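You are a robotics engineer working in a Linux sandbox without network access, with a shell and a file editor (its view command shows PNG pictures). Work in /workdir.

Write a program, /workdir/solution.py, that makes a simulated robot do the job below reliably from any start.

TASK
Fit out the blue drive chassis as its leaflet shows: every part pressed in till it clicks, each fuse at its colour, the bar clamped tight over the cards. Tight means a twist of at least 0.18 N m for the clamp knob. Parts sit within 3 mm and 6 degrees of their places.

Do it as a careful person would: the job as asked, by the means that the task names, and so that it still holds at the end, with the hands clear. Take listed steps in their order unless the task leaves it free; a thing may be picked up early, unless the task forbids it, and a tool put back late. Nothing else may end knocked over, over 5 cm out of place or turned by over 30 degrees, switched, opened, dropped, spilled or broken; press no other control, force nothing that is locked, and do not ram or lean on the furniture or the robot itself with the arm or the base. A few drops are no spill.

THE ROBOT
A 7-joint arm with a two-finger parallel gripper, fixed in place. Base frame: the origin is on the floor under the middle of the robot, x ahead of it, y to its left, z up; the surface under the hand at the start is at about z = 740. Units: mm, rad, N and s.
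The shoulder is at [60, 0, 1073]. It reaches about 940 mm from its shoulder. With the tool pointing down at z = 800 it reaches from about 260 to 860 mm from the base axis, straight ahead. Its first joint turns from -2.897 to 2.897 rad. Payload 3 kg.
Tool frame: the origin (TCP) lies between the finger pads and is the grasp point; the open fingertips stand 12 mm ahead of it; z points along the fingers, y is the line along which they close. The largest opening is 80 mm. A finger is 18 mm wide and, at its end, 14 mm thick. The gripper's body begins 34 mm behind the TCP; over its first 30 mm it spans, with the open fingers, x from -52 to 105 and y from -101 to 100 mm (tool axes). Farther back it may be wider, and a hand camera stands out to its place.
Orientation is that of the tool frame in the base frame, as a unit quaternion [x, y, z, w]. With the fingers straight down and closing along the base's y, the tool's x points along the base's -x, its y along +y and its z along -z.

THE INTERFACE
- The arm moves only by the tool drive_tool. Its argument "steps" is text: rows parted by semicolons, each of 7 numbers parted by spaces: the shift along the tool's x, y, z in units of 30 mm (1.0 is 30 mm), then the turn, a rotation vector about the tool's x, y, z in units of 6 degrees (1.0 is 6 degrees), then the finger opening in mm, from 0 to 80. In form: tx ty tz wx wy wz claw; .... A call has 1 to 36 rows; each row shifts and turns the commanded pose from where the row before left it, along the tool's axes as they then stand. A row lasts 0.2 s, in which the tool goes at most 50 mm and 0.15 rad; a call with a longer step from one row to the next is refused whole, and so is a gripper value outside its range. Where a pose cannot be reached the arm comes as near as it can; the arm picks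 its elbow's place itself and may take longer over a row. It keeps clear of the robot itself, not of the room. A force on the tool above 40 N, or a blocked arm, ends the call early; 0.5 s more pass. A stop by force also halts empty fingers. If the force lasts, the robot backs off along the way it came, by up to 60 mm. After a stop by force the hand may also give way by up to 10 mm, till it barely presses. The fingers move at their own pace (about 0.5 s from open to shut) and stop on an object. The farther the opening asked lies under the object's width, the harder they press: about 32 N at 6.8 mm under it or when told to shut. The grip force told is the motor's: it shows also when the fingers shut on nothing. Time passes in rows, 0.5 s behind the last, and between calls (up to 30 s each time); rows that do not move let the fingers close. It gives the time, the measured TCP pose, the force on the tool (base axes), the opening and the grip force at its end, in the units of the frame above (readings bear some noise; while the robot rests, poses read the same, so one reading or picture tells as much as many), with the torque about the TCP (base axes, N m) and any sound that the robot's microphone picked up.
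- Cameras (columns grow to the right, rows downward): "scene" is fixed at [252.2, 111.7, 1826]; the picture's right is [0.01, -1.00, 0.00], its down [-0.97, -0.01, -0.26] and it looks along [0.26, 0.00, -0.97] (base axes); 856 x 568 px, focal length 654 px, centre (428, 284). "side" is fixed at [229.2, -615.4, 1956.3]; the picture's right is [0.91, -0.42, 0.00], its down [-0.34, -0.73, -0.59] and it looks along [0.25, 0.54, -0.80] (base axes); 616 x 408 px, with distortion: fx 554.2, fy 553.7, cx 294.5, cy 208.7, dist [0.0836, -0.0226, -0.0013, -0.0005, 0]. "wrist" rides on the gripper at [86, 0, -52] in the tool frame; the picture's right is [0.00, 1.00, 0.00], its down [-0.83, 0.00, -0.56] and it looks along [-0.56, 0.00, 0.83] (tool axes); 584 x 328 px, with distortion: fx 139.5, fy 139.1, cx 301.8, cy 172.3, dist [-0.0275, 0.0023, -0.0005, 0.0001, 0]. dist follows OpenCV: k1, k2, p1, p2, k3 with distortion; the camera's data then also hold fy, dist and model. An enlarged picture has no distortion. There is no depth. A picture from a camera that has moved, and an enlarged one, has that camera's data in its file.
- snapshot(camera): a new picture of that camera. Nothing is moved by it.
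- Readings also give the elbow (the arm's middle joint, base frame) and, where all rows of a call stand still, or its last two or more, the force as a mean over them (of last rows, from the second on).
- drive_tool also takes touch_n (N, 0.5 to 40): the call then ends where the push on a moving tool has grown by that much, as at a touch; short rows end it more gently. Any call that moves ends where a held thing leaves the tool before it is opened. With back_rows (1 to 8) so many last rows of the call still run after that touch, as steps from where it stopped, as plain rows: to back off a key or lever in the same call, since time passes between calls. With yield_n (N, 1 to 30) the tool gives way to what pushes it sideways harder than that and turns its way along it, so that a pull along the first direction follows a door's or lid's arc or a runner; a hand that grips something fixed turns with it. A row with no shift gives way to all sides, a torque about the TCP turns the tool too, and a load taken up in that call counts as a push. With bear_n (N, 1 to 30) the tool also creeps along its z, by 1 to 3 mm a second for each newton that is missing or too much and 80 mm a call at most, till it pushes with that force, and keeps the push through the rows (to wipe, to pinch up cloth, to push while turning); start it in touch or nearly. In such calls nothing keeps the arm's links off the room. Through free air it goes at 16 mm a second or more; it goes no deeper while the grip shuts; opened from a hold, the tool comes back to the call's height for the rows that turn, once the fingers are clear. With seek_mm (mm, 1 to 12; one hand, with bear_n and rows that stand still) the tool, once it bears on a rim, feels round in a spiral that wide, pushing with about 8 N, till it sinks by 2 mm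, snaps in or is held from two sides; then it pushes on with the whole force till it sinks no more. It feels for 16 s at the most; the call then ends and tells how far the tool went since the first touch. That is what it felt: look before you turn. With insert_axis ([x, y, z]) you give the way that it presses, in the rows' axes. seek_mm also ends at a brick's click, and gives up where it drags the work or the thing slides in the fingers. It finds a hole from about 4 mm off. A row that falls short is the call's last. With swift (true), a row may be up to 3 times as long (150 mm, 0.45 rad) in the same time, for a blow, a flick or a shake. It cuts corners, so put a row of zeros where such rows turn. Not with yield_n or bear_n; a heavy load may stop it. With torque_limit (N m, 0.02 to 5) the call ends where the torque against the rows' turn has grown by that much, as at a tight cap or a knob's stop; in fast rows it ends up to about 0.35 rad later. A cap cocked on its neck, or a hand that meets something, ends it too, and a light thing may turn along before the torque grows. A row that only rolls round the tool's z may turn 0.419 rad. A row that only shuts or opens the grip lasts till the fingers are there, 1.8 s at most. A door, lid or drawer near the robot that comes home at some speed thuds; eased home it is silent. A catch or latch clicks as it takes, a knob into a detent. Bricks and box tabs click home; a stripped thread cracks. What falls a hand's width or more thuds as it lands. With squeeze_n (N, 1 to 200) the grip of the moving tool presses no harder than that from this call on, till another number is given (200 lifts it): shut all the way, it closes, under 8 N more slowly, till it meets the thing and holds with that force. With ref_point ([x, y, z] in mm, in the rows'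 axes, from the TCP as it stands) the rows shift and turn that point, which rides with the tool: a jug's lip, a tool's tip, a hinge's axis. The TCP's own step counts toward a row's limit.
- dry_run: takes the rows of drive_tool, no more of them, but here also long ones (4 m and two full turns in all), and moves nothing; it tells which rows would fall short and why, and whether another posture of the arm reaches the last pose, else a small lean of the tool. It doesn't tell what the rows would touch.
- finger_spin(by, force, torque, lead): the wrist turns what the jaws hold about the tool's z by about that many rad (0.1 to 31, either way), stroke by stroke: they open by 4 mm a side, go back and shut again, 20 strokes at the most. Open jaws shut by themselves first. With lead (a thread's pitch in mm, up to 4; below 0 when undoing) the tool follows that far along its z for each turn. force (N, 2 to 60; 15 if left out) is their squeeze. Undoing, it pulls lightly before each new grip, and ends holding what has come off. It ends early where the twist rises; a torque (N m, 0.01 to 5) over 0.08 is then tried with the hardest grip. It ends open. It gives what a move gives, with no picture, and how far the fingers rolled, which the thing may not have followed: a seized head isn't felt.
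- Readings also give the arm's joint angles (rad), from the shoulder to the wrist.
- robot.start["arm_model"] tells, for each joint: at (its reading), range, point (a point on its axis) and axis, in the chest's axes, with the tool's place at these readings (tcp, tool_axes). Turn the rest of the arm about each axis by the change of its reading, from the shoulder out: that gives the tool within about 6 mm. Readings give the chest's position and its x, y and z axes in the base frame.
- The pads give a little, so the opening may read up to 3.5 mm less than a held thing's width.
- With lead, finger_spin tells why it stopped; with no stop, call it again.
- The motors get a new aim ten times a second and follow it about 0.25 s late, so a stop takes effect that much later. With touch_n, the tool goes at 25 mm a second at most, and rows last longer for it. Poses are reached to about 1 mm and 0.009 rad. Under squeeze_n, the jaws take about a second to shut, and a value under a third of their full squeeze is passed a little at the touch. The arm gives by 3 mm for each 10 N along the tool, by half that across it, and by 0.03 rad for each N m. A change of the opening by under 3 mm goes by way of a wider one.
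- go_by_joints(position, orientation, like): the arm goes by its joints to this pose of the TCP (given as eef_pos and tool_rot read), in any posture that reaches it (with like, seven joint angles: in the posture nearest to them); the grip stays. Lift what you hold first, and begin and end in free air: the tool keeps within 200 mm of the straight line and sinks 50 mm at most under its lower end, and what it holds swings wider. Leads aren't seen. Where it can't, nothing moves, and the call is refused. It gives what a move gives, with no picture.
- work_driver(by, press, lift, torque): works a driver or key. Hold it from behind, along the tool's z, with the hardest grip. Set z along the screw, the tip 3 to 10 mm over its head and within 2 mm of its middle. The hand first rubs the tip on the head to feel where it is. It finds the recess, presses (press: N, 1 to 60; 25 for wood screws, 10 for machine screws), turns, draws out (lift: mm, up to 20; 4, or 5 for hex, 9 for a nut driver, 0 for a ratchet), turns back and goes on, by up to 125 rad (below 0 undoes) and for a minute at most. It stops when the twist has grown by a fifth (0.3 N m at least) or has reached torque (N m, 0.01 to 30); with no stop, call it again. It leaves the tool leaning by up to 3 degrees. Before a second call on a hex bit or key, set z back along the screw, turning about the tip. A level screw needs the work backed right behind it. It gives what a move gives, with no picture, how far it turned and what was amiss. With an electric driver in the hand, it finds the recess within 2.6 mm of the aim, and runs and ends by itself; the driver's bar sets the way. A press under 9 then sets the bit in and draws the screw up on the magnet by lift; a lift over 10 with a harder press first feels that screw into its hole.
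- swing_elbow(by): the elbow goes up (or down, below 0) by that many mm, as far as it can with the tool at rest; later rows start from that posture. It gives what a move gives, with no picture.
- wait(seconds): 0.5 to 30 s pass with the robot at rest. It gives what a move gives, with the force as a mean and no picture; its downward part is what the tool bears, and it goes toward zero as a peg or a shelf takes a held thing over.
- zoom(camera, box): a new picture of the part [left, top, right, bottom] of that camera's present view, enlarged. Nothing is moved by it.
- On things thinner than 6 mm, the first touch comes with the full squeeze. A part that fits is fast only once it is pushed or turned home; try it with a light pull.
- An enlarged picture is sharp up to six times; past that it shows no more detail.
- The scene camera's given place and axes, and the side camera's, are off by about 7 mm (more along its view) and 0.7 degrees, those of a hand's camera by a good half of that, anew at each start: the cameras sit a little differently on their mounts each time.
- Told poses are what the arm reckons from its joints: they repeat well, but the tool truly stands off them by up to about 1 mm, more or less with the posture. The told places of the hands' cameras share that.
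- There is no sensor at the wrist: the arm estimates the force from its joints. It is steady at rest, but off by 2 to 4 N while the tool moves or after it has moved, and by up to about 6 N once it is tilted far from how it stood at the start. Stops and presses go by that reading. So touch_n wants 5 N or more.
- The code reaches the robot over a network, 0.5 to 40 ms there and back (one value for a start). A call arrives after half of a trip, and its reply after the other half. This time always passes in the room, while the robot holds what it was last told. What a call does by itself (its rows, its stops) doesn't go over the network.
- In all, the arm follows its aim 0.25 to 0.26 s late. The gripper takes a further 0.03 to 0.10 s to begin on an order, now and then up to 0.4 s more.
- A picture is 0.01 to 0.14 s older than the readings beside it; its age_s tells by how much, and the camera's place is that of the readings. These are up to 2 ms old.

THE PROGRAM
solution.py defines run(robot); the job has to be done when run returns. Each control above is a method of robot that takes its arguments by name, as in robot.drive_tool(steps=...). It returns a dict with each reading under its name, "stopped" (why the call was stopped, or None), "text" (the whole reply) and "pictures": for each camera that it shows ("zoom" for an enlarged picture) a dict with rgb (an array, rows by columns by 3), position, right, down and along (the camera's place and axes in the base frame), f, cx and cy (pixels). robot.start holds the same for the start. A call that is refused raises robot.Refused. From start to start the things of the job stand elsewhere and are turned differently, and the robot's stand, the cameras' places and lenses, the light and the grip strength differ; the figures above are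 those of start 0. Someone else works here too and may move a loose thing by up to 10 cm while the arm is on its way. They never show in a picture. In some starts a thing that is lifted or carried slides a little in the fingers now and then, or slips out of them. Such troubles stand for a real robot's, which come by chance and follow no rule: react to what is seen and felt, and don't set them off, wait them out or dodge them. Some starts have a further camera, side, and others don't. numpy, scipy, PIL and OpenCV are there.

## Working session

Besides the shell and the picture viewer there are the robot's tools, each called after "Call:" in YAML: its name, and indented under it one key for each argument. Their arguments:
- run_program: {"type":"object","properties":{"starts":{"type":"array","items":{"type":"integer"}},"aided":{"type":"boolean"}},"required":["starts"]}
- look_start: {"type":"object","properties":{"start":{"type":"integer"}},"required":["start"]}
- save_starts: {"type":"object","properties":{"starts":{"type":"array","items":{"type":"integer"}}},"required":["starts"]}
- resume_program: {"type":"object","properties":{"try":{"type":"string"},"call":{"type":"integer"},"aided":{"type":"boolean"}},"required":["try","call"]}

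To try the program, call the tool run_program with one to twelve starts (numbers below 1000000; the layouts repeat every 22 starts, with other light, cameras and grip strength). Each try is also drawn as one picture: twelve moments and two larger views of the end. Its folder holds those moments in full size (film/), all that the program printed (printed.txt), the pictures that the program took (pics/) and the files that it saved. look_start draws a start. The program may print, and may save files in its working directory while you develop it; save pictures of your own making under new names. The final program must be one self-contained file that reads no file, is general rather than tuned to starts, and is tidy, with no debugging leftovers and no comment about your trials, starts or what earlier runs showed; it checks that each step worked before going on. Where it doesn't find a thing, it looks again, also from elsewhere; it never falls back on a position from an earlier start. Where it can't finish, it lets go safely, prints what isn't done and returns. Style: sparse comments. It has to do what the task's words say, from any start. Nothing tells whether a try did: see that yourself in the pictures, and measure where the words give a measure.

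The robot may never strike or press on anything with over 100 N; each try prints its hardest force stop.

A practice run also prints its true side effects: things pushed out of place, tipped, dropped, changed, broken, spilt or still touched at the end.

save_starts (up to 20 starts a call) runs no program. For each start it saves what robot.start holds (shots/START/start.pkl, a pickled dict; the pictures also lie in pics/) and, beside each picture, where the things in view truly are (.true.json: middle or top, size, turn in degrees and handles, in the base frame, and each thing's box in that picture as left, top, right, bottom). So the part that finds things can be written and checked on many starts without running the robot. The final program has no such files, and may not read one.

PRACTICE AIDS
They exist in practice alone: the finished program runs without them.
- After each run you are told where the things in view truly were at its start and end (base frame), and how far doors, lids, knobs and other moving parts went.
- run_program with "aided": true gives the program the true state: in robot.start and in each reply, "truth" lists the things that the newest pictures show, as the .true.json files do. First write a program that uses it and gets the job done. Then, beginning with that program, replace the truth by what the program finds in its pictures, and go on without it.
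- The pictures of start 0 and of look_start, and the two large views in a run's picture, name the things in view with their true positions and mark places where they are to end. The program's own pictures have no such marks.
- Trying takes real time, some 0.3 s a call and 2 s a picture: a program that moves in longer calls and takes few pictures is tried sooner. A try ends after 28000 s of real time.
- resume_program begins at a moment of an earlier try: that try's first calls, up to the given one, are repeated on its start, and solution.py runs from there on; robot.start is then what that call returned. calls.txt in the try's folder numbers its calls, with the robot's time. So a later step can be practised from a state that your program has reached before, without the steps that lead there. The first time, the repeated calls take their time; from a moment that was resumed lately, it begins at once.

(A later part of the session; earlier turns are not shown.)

```bash
cd /workdir; ls; wc -l src/*; cat build.sh; cat src/50_arm*
```

```text
build.sh
dev
grid.py
mont.py
pics
runs
shots
solution.py
src
start0
zm.sh
   213 src/10_geometry.py
   170 src/20_models.py
   270 src/30_vision.py
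   137 src/35_parts.py
   263 src/40_finding.py
    78 src/45_ground.py
   200 src/50_arm.py
   120 src/55_scene.py
   164 src/60_cell.py
   150 src/65_finder.py
   238 src/70_planner.py
   183 src/80_hand.py
   161 src/90_job.py
  2347 total
#!/bin/bash
cd /workdir
if [ "$1" = dev ]; then cat src/[0-9]*.py $2 > solution.py; else cat src/[0-9]*.py | grep -v '#dbg$' > solution.py; fi
cat src/[0-9]*.py > dev/sol.py
python3 -c "import solution" && wc -l solution.py
# ---------------------------------------------------------------- the arm

class Linkage:
    """The arm's joints, to foresee what it can reach and where its links will be."""

    def __init__(self, start):
        model = start["arm_model"]
        chest = pose(np.transpose(start["chest axes"]), start["chest position"])
        self.rest = np.array(model["at"])
        self.low, self.high = np.transpose(model["range"])
        self.points = apply(chest, model["point"])
        self.axes = unit(np.array(model["axis"]) @ chest[:3, :3].T)
        self.tool = chest @ pose(Rotation.from_matrix(np.transpose(model["tool_axes"])).as_matrix(), model["tcp"])
        wrist = apply(inv(self.tool), self.points[5])
        self.wrist_depth, self.wrist_radius = -wrist[2], norm(wrist[:2])
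        stretched = [self.forward(np.r_[self.rest[:3], bend, self.rest[4:]])[1] for bend in np.arange(.2, .9, .05)]
        self.reach = max(norm(points[5] - points[1]) for points in stretched)

    def slack(self, tools):
        """How much reach the arm has to spare, at best, in poses in the base frame."""
        way = apply(tools, -self.wrist_depth * Z) - self.points[1]
        along = (way * tools[:, :3, 2]).sum(1)
        return self.reach - np.hypot(along, np.sqrt((way ** 2).sum(1) - along ** 2) - self.wrist_radius)

    def forward(self, joints):
        turns = Rotation.from_rotvec(self.axes * (joints - self.rest)[:, None]).as_matrix()
        links = pose(turns, self.points - np.einsum("nij,nj->ni", turns, self.points))
        for i in range(1, 7):
            links[i] = links[i - 1] @ links[i]
        points = np.einsum("nij,nj->ni", links[:, :3, :3], self.points) + links[:, :3, 3]
        return links[6] @ self.tool, points, np.einsum("nij,nj->ni", links[:, :3, :3], self.axes)

    def elbow_up(self, target):
        """Rough joint angles for a pose in the base frame."""
        azimuth, middle = np.arctan2(target[1, 3], target[0, 3]), (self.low[6] + self.high[6]) / 2
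        roll = middle + wrap(azimuth - np.radians(bearing(target)[1]) - middle)
        return np.array([azimuth, .5, 0, 1.7, 0, .9, roll])

    def must_unwind(self, joints, start, target):
        """Whether the short way round from start to target would run the last joint into its stop."""
        first, last = self.elbow_up(start), self.elbow_up(target)
        yaw = wrap(np.radians(bearing(target)[1] - bearing(start)[1]))
        return abs(joints[6] + last[0] - first[0] - yaw - last[6]) > np.pi

    def solve(self, target, joints=None, rounds=12):
        """Joint angles for a pose in the base frame, or None; with no joints given, elbow up."""
        centring = .3 if joints is None else 0
        if joints is None:
            joints, rounds = self.elbow_up(target), 30
        for _ in range(rounds):
            tool, points, axes = self.forward(joints)
            error = np.r_[(target - tool)[:3, 3] / 300, untwist(target @ inv(tool))[3:]]
            if norm(error) < .002:
                return joints
            rates = np.vstack([np.cross(axes, tool[:3, 3] - points).T / 300, axes.T])
            back = rates.T @ inv(rates @ rates.T + 1e-3 * np.eye(6))
            wish = np.array([0, 0, -centring * joints[2], 0, 0, 0, 0])
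            step = back @ error + min(1, 20 * norm(error)) * (wish - back @ rates @ wish)
            joints = joints + step * min(1, .4 / abs(step).max())
            joints = np.clip(joints, self.low + (.08, .08, .08, .42, .08, .1, .1), self.high - .1)
        return None

    def balls(self, joints):
        """Centres and radii of spheres round the wrist and the forearm."""
        _, points, axes = self.forward(joints)
        places = [(0, 0, 62), (90, 0, 60), (85, 90, 52), (70, 170, 55), (0, 260, 68)]
        return [(points[5] + side * axes[5] - back * axes[4], radius) for side, back, radius in places]


def bearing(T):
    """A tool pose as its swing away from straight down and its yaw in degrees."""
    tilt = swing(-Z, T[:3, 2])
    return tilt, heading(-(spin(-tilt) @ T)[:3, 0])


def between(A, B, mm=42., degrees=7.5, long_way=False):
    """Poses from A (left out) to B, a row apart at the most."""
    (tilt_a, yaw_a), (tilt_b, yaw_b) = bearing(A), bearing(B)
    yaw = (yaw_b - yaw_a + 180) % 360 - 180
    yaw -= 360 * np.sign(yaw) * long_way
    way = (B - A)[:3, 3]
    count = int(max(norm(way) / mm, (abs(yaw) + np.degrees(norm(tilt_b - tilt_a))) / degrees)) + 1
    return [shift(*(A[:3, 3] + t * way)) @ spin(tilt_a + t * (tilt_b - tilt_a)) @ turn(Z, yaw_a + t * yaw) @ DOWN
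            for t in np.arange(1, count + 1) / count]


class Arm:
    """Drives the robot in the chassis frame and keeps track of the commanded pose."""

    def __init__(self, robot):
        self.robot, self.reading = robot, robot.start
        self.linkage = Linkage(robot.start)
        self.camera = Picture(robot.start["pictures"]["wrist"])
        self.frame, self.lens = np.eye(4), np.eye(4)
        self.aim = self.tool
        self.mount = inv(self.tool) @ self.camera.told
        self.opening = self.width
        self.snapped = False

    @property
    def tool(self):
        rotation = Rotation.from_quat(self.reading["tool_rot"]).as_matrix()
        return inv(self.frame) @ pose(rotation, self.reading["eef_pos"])

    @property
    def width(self):
        return self.reading["gripper_width"]

    @property
    def force(self):
        return np.array(self.reading["ft_force"])

    @property
    def joints(self):
        return np.array(self.reading["joint angles"])

    def set_frame(self, frame, lens):
        self.aim = inv(frame) @ self.frame @ self.aim
        self.frame, self.lens = frame, lens

    def take(self, reply):
        self.reading = reply
        self.snapped |= any(sound in reply["text"] for sound in ("snap", "click"))
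        extra = [l for l in reply["text"].split("\n") if not l.startswith(("time_s", "eef_pos", "tool_rot", "ft_", "mean force", "gripper_", "joint", "elbow", "chest"))]  #dbg
        LOG.append(f"{reply['time_s']} {self.tool[:3, 3]} tilt {np.degrees(bearing(self.tool)[0][:2])} yaw {bearing(self.tool)[1]:.1f} err {(self.tool - self.aim)[:3, 3]} F {reply['ft_force']} Tz {reply['ft_torque'][2]} w {self.width} {reply['gripper_force']} q {reply['joint angles']} {' '.join(extra)}")  #dbg
        return reply["stopped"]

    def drive(self, path, **options):
        """Goes through the poses, one row each, and tells why it stopped early, if it did."""
        for first in range(0, len(path), 36):
            start, rows = self.aim, []
            for target in path[first:first + 36]:
                step = untwist(inv(self.aim) @ target)
                rows.append([*step[:3] / 30, *np.degrees(step[3:]) / 6, self.opening])
                self.aim = target
            steps = ";".join(" ".join(f"{value:.5f}" for value in row) for row in rows)
            try:
                stopped = self.take(self.robot.drive_tool(steps=steps, **options))
            except self.robot.Refused as refusal:
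                self.aim = start
                raise Trouble(f"a move was refused ({refusal})")
            if not stopped and "out of reach" in self.reading["text"] and self.miss(self.aim) > 3:
                stopped = "stopped at the end of its reach"
            if stopped:
                way = unit((self.aim - start)[:3, 3])
                on_line = shift(*way * (way @ (self.tool - self.aim)[:3, 3])) @ self.aim
                self.aim = on_line if "row's line" in stopped and np.allclose(start[:3, :3], self.aim[:3, :3]) else self.tool
                return stopped
        return None

    def miss(self, target):
        """How far the tool is from a pose; a degree counts as a mm."""
        way = untwist(inv(target) @ self.tool)
        return norm(np.r_[way[:3], np.degrees(way[3:])])

    def resync(self):
        """In free air, draws the reckoned command towards the measured pose, allowing for friction."""
        way = untwist(inv(self.aim) @ self.tool)
        self.aim = self.aim @ twist(np.r_[.35 * way[:3], unit(way[3:]) * max(0, norm(way[3:]) - .009)])

    def raise_elbow(self):
        with suppress(self.robot.Refused):
            self.take(self.robot.swing_elbow(by=150))

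    def move(self, target, mm=42., **options):
        return self.drive(between(self.aim, target, mm), **options)

    def nudge(self, way, mm=42., **options):
        return self.move(shift(*way) @ self.aim, mm, **options)

    def grip(self, opening, **options):
        self.opening = float(np.clip(opening, 0, 80))
        return self.drive([self.aim] * 2, **options)

    def settle(self, target, tip=(0, 0, 0), within=.3, degrees=.5):
        """Brings a point of the tool exactly to its place, against the joints' friction."""
        for _ in range(7):
            miss = apply(target, tip) - apply(self.tool, tip)
            twisted = untwist(inv(self.tool) @ target)[3:]
            straight = np.degrees(norm(twisted)) < degrees
            if norm(miss * (1, 1, .5)) < within and straight:
                return
            turned = self.aim if straight else self.aim @ shift(*tip) @ spin(.6 * twisted) @ inv(shift(*tip))
            if self.move(shift(*.6 * miss * min(1, 5 / norm(miss))) @ turned):
                return

    def photograph(self, point, zoom):
        """An enlarged picture of the hand camera, round a point."""
        self.camera.T = self.tool @ self.mount @ self.lens
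        half = self.camera.size / 2 / zoom
        middle = np.clip(self.camera.project(np.asarray(point, float)), half, self.camera.size - half)
        box = [round(float(value), 1) for value in (*middle - half, *middle + half)]
        picture = Picture(self.robot.zoom(camera="wrist", box=box)["pictures"]["zoom"])
        picture.T = inv(self.frame) @ picture.told @ self.lens
        picture.tool = picture.T @ inv(self.mount @ self.lens)
        picture.hand = finger_shape(round(self.width)).placed(picture.tool) + PALM.placed(picture.tool)[:1]
        picture.number = len(SHOTS); SHOTS.append((picture.told, picture.T, picture.tool, self.width))  #dbg
        return picture
```

```bash
cd /workdir; cat src/60_cell* src/45_ground*
```

```text
# ---------------------------------------------------------------- getting about and looking

class Cell:
    """The arm in its surroundings: safe ways and good views."""

    def __init__(self, robot):
        self.arm = Arm(robot)
        self.scene = Scene()
        self.load = None

    def can_hold(self, tool, ground, joints=None):
        """Joint angles at which the arm reaches the pose with its links clear, or None."""
        joints = self.arm.linkage.solve(self.arm.frame @ tool, joints)
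        if joints is not None:
            back = inv(self.arm.frame)
            if all(ground.misses_ball(apply(back, centre), radius) for centre, radius in self.arm.linkage.balls(joints)):
                return joints
        return None

    def can_follow(self, path, ground):
        joints = self.arm.joints
        for tool in path:
            solved = self.can_hold(tool, ground, joints)
            if solved is None and norm((tool - self.arm.aim)[:3, 3]) > 60:
                return False
            joints = joints if solved is None else solved
        return True

    def routes(self, target, ground, width):
        """Clear ways to the target, the lowest and straightest first: the rows up, and the rest."""
        arm, start = self.arm, self.arm.aim
        load = None if self.load is None else apply(inv(self.load.grasp), self.load.kind.skin)
        lowest, long_way = min(start[2, 3], target[2, 3]), arm.linkage.must_unwind(arm.joints, arm.frame @ start, arm.frame @ target)
        for detour, level in product((None, -40, -160), np.arange(lowest, max(lowest + 1, 360), 20)):
            first, last = (shift(z=max(0, level - T[2, 3])) @ T for T in (start, target))
            corners = [first, *(shift(min(0, detour - T[0, 3])) @ T for T in (first, last) if detour), last]
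            legs = [(a, b, long_way and abs(bearing(a)[1] - bearing(b)[1]) > 1) for a, b in zip(corners, corners[1:])]
            swept = [T for a, b, around in legs for T in between(a, b, 20, 8, around)]
            if ground.hand_room(np.array([first] + swept), width, load).min() >= 12:
                cross = [T for a, b, around in legs for T in between(a, b, long_way=around)]
                sink = [last] + between(last, target, 30) if level > target[2, 3] + 1 else []
                yield between(start, first) if level > start[2, 3] + 1 else [], cross + sink

    def travel(self, target, opening=None):
        """Rises, crosses clear of everything and comes down to the target."""
        arm, ground = self.arm, self.scene.ground()
        opening = arm.opening if opening is None else opening
        if abs(arm.joints[2]) > .35 and arm.aim[2, 3] > 90:
            arm.raise_elbow()
        fallback = None
        for rise, rest in islice(self.routes(target, ground, opening if self.load is None else arm.width), 0, None, 4):
            if self.can_follow((rise + rest)[::-2][::-1], ground):
                break
            fallback = fallback or (rise, rest)
        else:
            if fallback is None or self.can_hold(target, ground) is None:
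                raise Trouble("there was no free way to a place")
            rise, rest = fallback
            note("fallback route")  #dbg
        if opening != arm.opening:
            self.follow(rise)
            rise, arm.opening = [], opening
        self.follow(rise + rise[-1:] + rest + [target] * 2)
        if 4 < arm.miss(target) < 20:
            arm.aim = arm.tool
            self.follow(between(arm.aim, target) + [target] * 2)
        if arm.miss(target) > 8:
            arm.aim = arm.tool
            raise Trouble("the arm fell short of a place")

    def follow(self, path):
        stopped = self.arm.drive(path)
        self.check_load()
        if stopped:
            raise Trouble(f"the arm was {stopped}")
        self.arm.resync()

    def holds(self):
        return self.load is not None and self.arm.width > min(self.load.kind.size) - 4

    def check_load(self):
        if self.load is not None and not self.holds():
            raise Trouble(f"the {self.load.kind.name} slipped out of the fingers")

    def camera_pose(self, eye, rotation):
        tool = rotation.copy()
        tool[:3, 3] = eye - tool[:3, :3] @ self.arm.mount[:3, 3]
        return tool

    def viewpoints(self, point, distance, earlier, yaws):
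        """Tool poses from which the hand camera sees the point, the best first."""
        ground, options = self.scene.ground(), []
        here, (_, yaw_now) = self.arm.aim[:3, 3], bearing(self.arm.aim)
        backs = np.array([(x, y, np.sin(elevation)) for elevation, count in ((1.54, 1), (1.26, 8), (1, 12), (.77, 12))
                          for x, y in ring(0, 0, np.cos(elevation), count)])
        for back, share in zip(backs, self.scene.in_sight(point + distance * backs, point)):
            novelty = min([.6] + [norm(swing(back, unit(eye - point))) for eye in earlier])
            cost = -150 * share - 230 * novelty - 29 * np.arcsin(back[2])
            for yaw in yaws:
                upright = turn(Z, yaw) @ DOWN
                tilt = swing(upright[:3, :3] @ (-.31, 0, .95), -back)
                tilt *= max(0, 1 - .36 / norm(tilt))
                tool = self.camera_pose(point + distance * back, spin(tilt) @ upright)
                options.append((cost + 60 * norm(tilt) + .1 * abs(yaw - yaw_now) + .03 * norm(tool[:3, 3] - here), tool))
        for _, tool in sorted(options, key=lambda option: option[0]):
            if ground.hand_room(tool[None], 80)[0] >= 12 and self.can_hold(tool, ground) is not None:
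                yield tool

    def look(self, point, distance=230, zoom=4, earlier=(), yaws=range(-90, 151, 30)):
        """A picture of the point, from another side than the earlier eyes."""
        for _, tool in zip(range(4), self.viewpoints(point, distance, earlier, yaws)):
            with suppress(Trouble):
                self.travel(tool, 80)
                self.scene.pictures.append(self.arm.photograph(point, zoom))
                return self.scene.pictures[-1]
        return None

    def views(self, point, count=3, distance=230, zoom=4):
        """Close pictures of a point from several sides; takes those that are missing."""
        tried = []
        while len(tried) <= count:
            found = self.scene.views(point, count, 95 * zoom / distance)
            picture = len(found) < count and self.look(point, distance, zoom, tried + [p.eye for p in found])
            if not picture:
                break
            tried.append(picture.eye)
        return self.scene.views(point, count)

    def find_chassis(self):
        """Finds the chassis and calibrates the hand camera on it."""
        arm = self.arm
        level = grid(-200, 1100, -1100, 1100, 6, 755)
        pictures = [Picture(data) for data in arm.robot.start["pictures"].values()]
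        _, rough = max((spot_chassis(p, level, range(-90, 91, 5)) for p in pictures), key=lambda match: match[0])
        arm.set_frame(rough @ shift(z=-15), arm.lens)
        views = [((-190, 0, 330), 0, 0 * X, 2.5), ((-70, -200, 250), 90, 0 * X, 4), ((-140, -80, 230), 0, 25 * X, 4),
                 ((-210, 0, 210), 0, -25 * Y, 4), ((-140, 80, 230), 0, -25 * X, 4), ((-100, 160, 250), -70, 0 * X, 4)]
        pictures, pads = [], apply(inv(arm.mount), 9 * X)
        for eye, yaw, tilt, zoom in views:
            try:
                self.travel(self.camera_pose(eye, spin(np.radians(tilt)) @ turn(Z, yaw) @ DOWN), 80)
            except Trouble:
                continue
            picture = arm.photograph((-20, eye[1] / 6, 20), zoom)
            found = np.eye(4)
            if not pictures:
                score, found = spot_chassis(picture, grid(-250, 250, -300, 300, 2.5, 15), range(-12, 13))
                note("chassis", score, untwist(found))  #dbg
                found = found @ shift(z=-15)
            found = slide_onto(CHASSIS, found, picture, 12)
            found, _ = fit(CHASSIS, found, [picture], (5, 5, 5, .01, .01, .03), (4, 3, 2, 1.5))
            note("view", untwist(found) * (1, 1, 1, 57, 57, 57), support(CHASSIS, found, picture).mean())  #dbg
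            picture.T = inv(found) @ picture.T
            pictures.append(picture)
            arm.set_frame(*calibrate(pictures, arm.frame, arm.lens, pads))
        if len(pictures) < 4 or agreement(CHASSIS, [np.eye(4)] * len(pictures), pictures) < .3:
            raise Trouble("the chassis was not found")
        arm.grip(20)
        aside = finger_offset(arm.photograph(arm.tool[:3, 3], 2.6), arm.width)
        arm.set_frame(*calibrate(pictures, arm.frame, arm.lens @ shift(-aside), pads, pinned=True))
        note("frame", untwist(arm.frame) * (1, 1, 1, 57.3, 57.3, 57.3), "lens", untwist(arm.lens) * (1, 1, 1, 57, 57, 57), "aside", aside)  #dbg
        self.scene.pictures = pictures


# ---------------------------------------------------------------- free room

class Ground:
    """A height map of what stands on the table, one cell to the mm, with widened copies."""
    CORNER, SIZE = np.array([-520, -720]), (960, 1360)
    MARGINS = (0, 1, 2, 3, 5, 8, 12)

    def __init__(self, solids, clutter=None):
        self.height = np.zeros(self.SIZE, np.float32) if clutter is None else clutter.copy()
        for solid in solids:
            self.raise_to(solid)

    def raise_to(self, solid):
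        low = np.maximum(np.floor(solid.corners.min(0)[:2] - self.CORNER), 0).astype(int)
        high = np.minimum(np.ceil(solid.corners.max(0)[:2] - self.CORNER) + 1, self.SIZE).astype(int)
        if (high <= low).any():
            return
        x, y = np.ogrid[low[0]:high[0], low[1]:high[1]]
        top, bottom = np.inf, -np.inf
        for (nx, ny, nz), offset in zip(solid.normals, solid.offsets):
            level = (offset + .01 - nx * (x + self.CORNER[0]) - ny * (y + self.CORNER[1])) / (nz or 1e-9)
            top, bottom = (np.minimum(top, level), bottom) if nz >= 0 else (top, np.maximum(bottom, level))
        window = self.height[low[0]:high[0], low[1]:high[1]]
        np.maximum(window, np.where(top >= bottom, top, 0), out=window, casting="unsafe")

    @cached_property
    def widened(self):
        maps, current = {0: self.height}, self.height
        for radius in range(1, self.MARGINS[-1] + 1):
            form = cv2.MORPH_RECT if radius % 5 in (2, 4) else cv2.MORPH_CROSS
            current = cv2.dilate(current, cv2.getStructuringElement(form, (3, 3)))
            if radius in self.MARGINS:
                maps[radius] = current
        return maps

    def cells(self, points):
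        index = np.clip((points[..., :2] - self.CORNER + .5).astype(int), 0, np.subtract(self.SIZE, 1))
        return index[..., 0] * self.SIZE[1] + index[..., 1]

    def under(self, points, margin=0):
        return (self.widened[margin] if margin else self.height).take(self.cells(points))

    def room(self, points, headroom):
        """For each set of points, the widest margin that it keeps; -1 where it touches."""
        cells, levels = self.cells(points), points[..., 2]
        room, clear = np.full(len(points), -1), np.arange(len(points))
        for margin in self.MARGINS:
            gaps = levels[clear] - self.widened[margin].take(cells[clear])
            clear = clear[gaps.min(-1) >= headroom(margin)]
            room[clear] = margin
        return room

    def finger_room(self, tools, opening):
        return self.room(apply(tools, finger_skin(round(opening))), lambda margin: .6)

    def palm_room(self, tools):
        return self.room(apply(tools, PALM_SKIN), lambda margin: margin)

    def hand_room(self, tools, opening, load=None):
        points = np.vstack([PALM_SKIN, finger_skin(round(opening))] + ([] if load is None else [load]))
        return self.room(apply(tools, points), lambda margin: margin)

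    def misses_ball(self, centre, radius):
        points = grid(-radius, radius, -radius, radius, 8).reshape(-1, 3) + centre
        spare = radius ** 2 - ((points - centre) ** 2).sum(1)
        return (self.under(points, 5) < centre[2] - np.sqrt(np.maximum(spare, 0)))[spare > 0].all()


@lru_cache(None)
def finger_skin(opening):
    solids = finger_shape(opening).solids
    return np.concatenate([solid.skin(step) for solid, step in zip(solids, (4.5, 9) * 2)])


PALM_SKIN = np.concatenate([solid.skin(16) for solid in PALM.solids])
PALM_SKIN = PALM_SKIN[(np.array([solid.outside(PALM_SKIN) for solid in PALM.solids]) > -1).all(0)]
```

```bash
cd /workdir; cat src/80_hand*
```

```text
# ---------------------------------------------------------------- handling parts

class Hand:
    """Takes a part, keeps an eye on how it sits in the fingers, and makes it fast."""

    def __init__(self, cell):
        self.cell, self.arm, self.scene = cell, cell.arm, cell.scene
        self.origin, self.unseen = None, []

    def feel_down(self, way, force=12.):
        """Moves till something is met, and tells how much of the way is left."""
        arm = self.arm
        goal, before = arm.aim[:3, 3] + way, arm.force
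        for _ in range(3):
            stopped = arm.nudge(goal - arm.aim[:3, 3], 5, touch_n=force)
            self.cell.check_load()
            if not stopped or norm(arm.force - before) > 5:
                break
        return unit(way) @ (goal - arm.tool[:3, 3])

    def sight(self, part):
        """The part as a picture from just above shows it; raises if it is no longer there."""
        picture = self.arm.photograph(part.middle, 2 if part.kind is BAR else 3.5)
        shape, others, upward = part.kind.shape, self.scene.around(part.middle, part), part.T[2, :3] ** 2
        spread = np.r_[1.5 - 1.2 * upward, .015 + .025 * upward]
        tries = [fit(shape, T, [picture], spread, (2, 1.2, .8, .6), others)[0]
                 for T in (part.T, slide_onto(shape, part.T, picture, 5, others))]
        marks = [support(shape, T, picture, others) for T in tries]
        best = int(marks[1].sum() > 1.2 * marks[0].sum())
        note("sight", picture.number, part.kind.name, untwist(inv(part.T) @ tries[best]) * (1, 1, 1, 57, 57, 57), len(marks[best]), marks[best].mean())  #dbg
        if len(marks[best]) < 30:
            return part.T
        if marks[best].mean() > .4 and norm(apply(tries[best], part.kind.middle) - part.middle) < 3.5:
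            return tries[best]
        if any(norm(part.middle - point) < 1.5 for point in self.unseen):
            return part.T
        self.unseen.append(part.middle)
        self.scene.doubt(part)
        raise Trouble(f"the {part.kind.name} is no longer where it was")

    def take(self, part, plan):
        arm, up = self.arm, approach(plan.pick)
        tips = apply(plan.pick, finger_skin(round(plan.opening)))[:, 2].min()
        rise = up * max(4, (part.levels.max() + 3 - tips) / up[2])
        self.cell.travel(shift(*rise + 14 * Z) @ plan.pick, plan.opening)
        pick = self.sight(part) @ inv(part.T) @ plan.pick
        self.scene.doubt(part)
        arm.move(shift(*rise) @ pick)
        arm.settle(shift(*rise) @ pick, within=.4 if plan.opening < plan.span + 8 else .8)
        arrived = self.feel_down(-rise) < 3
        if arrived:
            arm.grip(0)
        if not (arrived and -2.4 < arm.width - plan.span < 1):
            arm.grip(max(plan.opening, arm.width + 3.3 * arrived))
            arm.nudge(rise + 10 * Z, 8)
            part.merit = 0
            raise Trouble(f"the fingers did not get hold of the {part.kind.name}")
        part.grasp = plan.grasp @ twist(untwist(inv(pick) @ arm.tool) * (1, 0, 1, 0, 1, 0))
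        self.cell.load, self.origin = part, arm.tool
        lifted = shift(z=part.kind.sink + 12) @ arm.aim
        self.cell.follow(between(arm.aim, lifted, 8) + [lifted] * 2)

    def inspect(self, part):
        """Measures how the part sits in the fingers. Returns the picture, how clear it is, and the change."""
        kind, corners = part.kind, part.kind.shape.corners
        picture = self.arm.photograph(apply(self.arm.tool @ inv(part.grasp), corners.mean(0)), 2.6 if kind in SMALL_PARTS else 1.7)
        if kind is BAR:
            return picture, 1, 0
        merit, T = held_pose(kind, part.grasp, picture)
        change = norm(apply(T, corners) - apply(picture.tool @ inv(part.grasp), corners), axis=1).max()
        note("in hand", picture.number, kind.name, untwist(inv(picture.tool) @ T @ part.grasp) * (1, 1, 1, 57, 57, 57), "merit", merit, "moved", change)  #dbg
        INHAND.append((picture.number, kind.name, T))  #dbg
        if merit < .25:
            return picture, merit, 0
        part.grasp = inv(T) @ picture.tool
        return picture, merit, change

    def release(self, T):
        """Notes that the held part is now loose, at about this pose."""
        part, self.cell.load = self.cell.load, None
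        part.T, part.grasp = T, None
        self.scene.doubt(part)

    def let_go(self, by=3.4):
        """Opens the fingers and draws them off the part."""
        arm, part = self.arm, self.cell.load
        self.release(arm.tool @ inv(part.grasp))
        arm.grip(arm.width + by)
        tips = apply(arm.tool, finger_skin(round(arm.opening)))[:, 2].min()
        arm.nudge(approach(arm.tool) * max(6, part.levels.max() + 8 - tips), 6)

    def way_back(self, part):
        """The pose in which the held part goes back to where it was taken."""
        T = self.origin @ inv(part.grasp)
        return shift(z=max(0, part.levels.min() - apply(T, part.kind.shape.corners)[:, 2].min())) @ T

    def set_down(self, part, place):
        arm, above = self.arm, (part.kind.sink + 2) * Z
        arm.move(shift(*above) @ place @ part.grasp)
        arm.settle(shift(*above) @ place @ part.grasp, apply(inv(part.grasp), part.kind.middle), .5)
        left = self.feel_down(-above - .8 * Z, 8)
        note("set down", left)  #dbg
        room = self.scene.ground().finger_room(shift(z=1) @ arm.tool[None], arm.width + 3)[0]
        self.let_go(3.4 + np.clip(room, 0, 8))

    def push_in(self, part, seat):
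        """Lowers the part into its seat as far as the fingers can take it; tells whether it went in."""
        arm, kind = self.arm, part.kind
        goal, enough, force = {BLOCK: (7, 8.4, 12), BAR: (0, 11, 10), KNOB: (4, 9.5, 8)}.get(kind, (-4, 0, 18))
        over = shift(z=kind.sink + 2) @ seat @ part.grasp
        arm.snapped = False
        arm.move(over)
        arm.settle(over, apply(inv(part.grasp), kind.shape.corners[:, 2].min() * Z), degrees=.25 if kind is BAR else .5)
        height = goal + self.feel_down((goal - kind.sink - 2) * Z, force)
        note("pushed to", height, arm.snapped)  #dbg
        if not arm.snapped and height > enough:
            axis = [round(float(v), 4) for v in -arm.aim[2, :3]]
            arm.drive([arm.aim] * 2, bear_n=25 if force > 12 else 10, seek_mm=3, insert_axis=axis)
            arm.aim = arm.tool
            self.cell.check_load()
            height = (arm.tool @ inv(part.grasp) - seat)[2, 3]
            note("sought to", height, arm.snapped)  #dbg
        return arm.snapped or height < max(enough, 4)

    def sees_at(self, part, seat, heights):
        """Whether a picture from here shows the part in its seat, within this range of heights."""
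        kind, others = part.kind, self.scene.around(seat[:3, 3], part)
        picture = self.arm.photograph(apply(seat, kind.middle), 2 if kind is BAR else 3.5)
        tries = [fit(kind.shape, shift(z=height) @ seat, [picture], (.5, .5, 1.5, .015, .015, .015), (2, 1.2, .8, .6), others)[0]
                 for height in (0, 3.5, 7)]
        merit, T = max(((close_merit(kind, T, picture, others), T) for T in tries), key=lambda found: found[0])
        note("seen", picture.number, kind.name, untwist(inv(seat) @ T) * (1, 1, 1, 57, 57, 57), merit)  #dbg
        INHAND.append((picture.number, kind.name, T))  #dbg
        return merit > .45 and sits_in(kind, T, seat, heights)

    def press(self, seat):
        """Presses on a part's top with shut fingers till it clicks."""
        arm, over = self.arm, shift(*seat[:3, 3] + 25 * Z) @ DOWN
        arm.snapped = False
        for force in (15, 25, 35):
            self.cell.travel(over, 0)
            arm.settle(over, within=.6)
            left = self.feel_down(-(13 + .3 * force) * Z, force)
            note("pressed", left - .3 * force, arm.snapped)  #dbg
            arm.nudge(20 * Z, 10)
            if arm.snapped:
                break

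    def tighten(self, seat, hold, sweep):
        """Turns a knob down its stud in strokes; tells whether it ended tight.

        The jaws are the torque limiter. They ride over the knob's corners at 0.25 to 0.35 N m,
        which shows in their opening.
        """
        arm, slips = self.arm, 0

        def tool(angle, height=0.):
            return seat @ shift(z=height) @ turn(Z, -angle) @ hold

        def arc(first, last, sinking):
            return [tool(angle, -sinking * angle / sweep) for angle in np.linspace(first, last, abs(last - first) // 8 + 2)]

        self.cell.travel(tool(0, 24), KNOB_OPENING)
        arm.settle(tool(0, 24), within=.5)
        if self.feel_down(-24 * Z) > 3:
            raise Trouble("the fingers did not get round the knob")
        for _ in range(3000 // sweep):
            widths, arm.opening = [], 0
            for first, last in ((0, sweep - 30), (sweep - 30, sweep - 15), (sweep - 15, sweep)):
                stopped = arm.drive(arc(first, last, 1), squeeze_n=26)
                widths.append(arm.width)
                if stopped:
                    break
            note("stroke", widths, arm.reading["ft_torque"], stopped)  #dbg
            slips = slips + 1 if np.ptp(widths) > .9 else 0
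            arm.grip(KNOB_OPENING, squeeze_n=200)
            if slips == 2 or stopped or min(widths) < 22:
                break
            self.cell.follow(arc(sweep, 0, 0))
        arm.nudge(24 * Z, 8)
        return slips == 2
```

```bash
cd /workdir; cat src/90_job*
```

```text
# ---------------------------------------------------------------- the job

class Job:
    TURNS = (-45, -30, -20, -10, 10, 20, 30)

    def __init__(self, robot):
        self.cell = Cell(robot)
        self.arm, self.scene = self.cell.arm, self.cell.scene
        self.finder, self.planner, self.hand = Finder(self.cell), Planner(self.cell), Hand(self.cell)
        self.to_do, self.shunned, self.wary = list(range(len(SEATS))), [], True

    def choose(self, kind, seat):
        """The plan for the next part to take, and that part; it may be one that is in the way."""
        loose = [part for part in self.scene.loose()
                 if not any(wanted is part.kind and other is not seat and sits_in(wanted, part.T, other) for wanted, other in SEATS)]
        blocking = [part for part in loose
                    if min(solid.outside(apply(part.T, part.kind.skin)).min() for solid in kind.shape.placed(seat)) < 2]
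        parts = blocking or sorted((part for part in loose if part.kind is kind), key=lambda part: lean(part.T))
        best = None
        for turns, part in product(((0,), self.TURNS), parts):
            if best is None or best[0].cost > (3 if turns == (0,) else 46):
                plan = self.planner.plan(part, seat if part.kind is kind else None, turns, self.shunned)
                best = (plan, part) if plan and (best is None or plan.cost < best[0].cost) else best
        for part, other in product(parts, loose):
            if best is None and other not in parts and norm(other.middle - part.middle) < 110:
                plan = self.planner.plan(other, None, (0,), self.shunned)
                best = plan and (plan, other)
        return best

    def fetch(self, part, plan):
        """Takes a part. The first time that it looks other than expected, it goes back to be examined anew."""
        note("plan", part.kind.name, part.middle, "cost", plan.cost, "home", plan.home, "tilt", steepness(plan.pick), "opening", plan.opening, plan.grasp[:3, 3])  #dbg
        self.shunned.append(plan.pick)
        self.hand.take(part, plan)
        _, clarity, _ = self.hand.inspect(part)
        if clarity < .47 and self.wary:
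            self.wary, part.merit = False, 0
            self.hand.set_down(part, self.hand.way_back(part))
            raise Trouble(f"the {part.kind.name} did not sit in the fingers as expected")
        self.shunned.pop()

    def deliver(self, part, seat):
        """Carries the held part to its seat, or to a rest, and lets go; tells whether it went into the seat."""
        pushes = 0
        for attempt in range(6):
            plan = self.planner.place(part, seat, Grasps(part.grasp[None], np.array([self.arm.width + .6]), np.zeros(1)))
            place = plan.place if plan else self.hand.way_back(part)
            note("deliver", plan and plan.cost, plan and plan.home, place[:3, 3], lean(place), steepness(place @ part.grasp))  #dbg
            self.cell.travel(shift(z=part.kind.sink + 12) @ place @ part.grasp)
            picture, _, change = self.hand.inspect(part)
            if change > 3 and attempt < 4:
                continue
            if not (plan and plan.home):
                self.hand.set_down(part, place)
                return False
            if self.hand.push_in(part, self.chassis_in(picture, part) @ place):
                self.hand.let_go()
                return True
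            self.arm.nudge((part.kind.sink + 5) * Z, 8)
            pushes += 1
            if pushes == 2:
                break
        part.merit = 0
        raise Trouble(f"the {part.kind.name} did not go in")

    def chassis_in(self, picture, held):
        """Where the picture has the chassis, which takes out the arm's error in this posture."""
        others = held.kind.shape.placed(picture.tool @ inv(held.grasp))
        others += [solid for part in self.scene.parts if part.fitted for solid in part.solids]
        T, _ = fit(CHASSIS, np.eye(4), [picture], (1, 1, .6, .002, .002, .003), (2, 1.2, .8, .6), others)
        note("chassis", untwist(T) * (1, 1, 1, 57, 57, 57), agreement(CHASSIS, [T], [picture], others))  #dbg
        return T if agreement(CHASSIS, [T], [picture], others) > .3 else np.eye(4)

    def fasten(self, part, seat):
        """Makes a part fast that sits in its seat; tells whether that worked."""
        if part.kind is BAR:
            return (part.T - seat)[2, 3] < 2.5
        if part.kind is KNOB:
            tight = self.hand.tighten(seat, *self.planner.stroke(part, seat))
            return tight and self.hand.sees_at(part, seat, 1.5)
        self.hand.press(seat)
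        return self.arm.snapped or self.hand.sees_at(part, seat, .8)

    def recover(self):
        """After a trouble, sets a held part down, or notes a lost one as such."""
        for _ in range(2):
            with suppress(Trouble):
                if self.cell.holds():
                    self.deliver(self.cell.load, None)
        with suppress(Trouble):
            if self.cell.holds():
                self.hand.feel_down(-self.arm.aim[2, 3] * Z, 8)
                self.hand.let_go()
        if self.cell.load is not None:
            T = self.arm.tool @ inv(self.cell.load.grasp)
            fall = apply(T, self.cell.load.kind.shape.corners)[:, 2].min() - self.scene.ground().under(T[:3, 3])
            self.hand.release(shift(z=-max(fall, 0)) @ T)

    def fill(self, kind, seat):
        """Gets a part of the kind into the seat and makes it fast; returns it, or None."""
        self.wary, stuck = True, False
        for _ in range(10):
            if self.arm.reading["time_s"] > 2700: raise RuntimeError("too long")  #dbg
            try:
                self.finder.refresh(kind)
                part = next((part for part in self.scene.loose(kind) if sits_in(kind, part.T, seat)), None)
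                if part is None or stuck and kind is not KNOB:
                    plan, part = self.choose(kind, seat) or (None, None)
                    if part is None:
                        return None
                    self.fetch(part, plan)
                    stuck = False
                    if not self.deliver(part, seat if part.kind is kind else None):
                        continue
                    if self.arm.snapped and kind not in (BAR, KNOB):
                        return part
                    if not self.hand.sees_at(part, seat, 2.5 if kind is BAR else 10):
                        continue
                    part.T = seat
                stuck = True
                self.scene.doubt(part)
                if self.fasten(part, seat):
                    return part
            except Trouble as trouble:
                print(f"At {self.arm.reading['time_s']:.0f} s {trouble}.")
                note("TROUBLE", trouble)  #dbg
                self.recover()
        return None

    def work(self):
        self.cell.find_chassis()
        self.finder.take_stock()
        for stage, needs in ((CARDS + FUSES + [RELAY, BLOCK], []), ([BAR], CARDS), ([KNOB], [BAR])):
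            if any(SEATS[i][0] in needs for i in self.to_do):
                return
            for i in 2 * [i for i in self.to_do if SEATS[i][0] in stage]:
                part = i in self.to_do and self.fill(*SEATS[i])
                if part:
                    part.T, part.fitted, part.doubted = SEATS[i][1], True, False
                    self.to_do.remove(i)
                    note("DONE", part.kind.name, time.process_time())  #dbg

    def withdraw(self):
        self.recover()
        with suppress(Trouble):
            self.cell.travel(shift(-170, 0, 260) @ DOWN)


def run(robot):
    job = Job(robot)
    try:
        job.work()
    except Trouble as trouble:
        print(f"Stopped: {trouble}.")
    except Exception: traceback.print_exc()  #dbg
    job.withdraw()
    left = ", ".join(SEATS[i][0].name for i in job.to_do)
    print(f"Not fitted: {left}." if left else "The chassis is fitted out.")
    pickle.dump(dict(frame=job.arm.frame, lens=job.arm.lens, mount=job.arm.mount, shots=SHOTS, inhand=INHAND, clutter=job.scene.clutter[::4, ::4], fix={k: v[1] for k, v in job.scene.fixtures.items()}, parts=[(p.kind.name, p.T, p.merit) for p in job.scene.parts]), open("state.pkl", "wb"))  #dbg
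    print("cpu", round(time.process_time()), "MB", resource.getrusage(0).ru_maxrss // 1000)  #dbg
    open("log.txt", "w").write("\n".join(LOG))  #dbg
```

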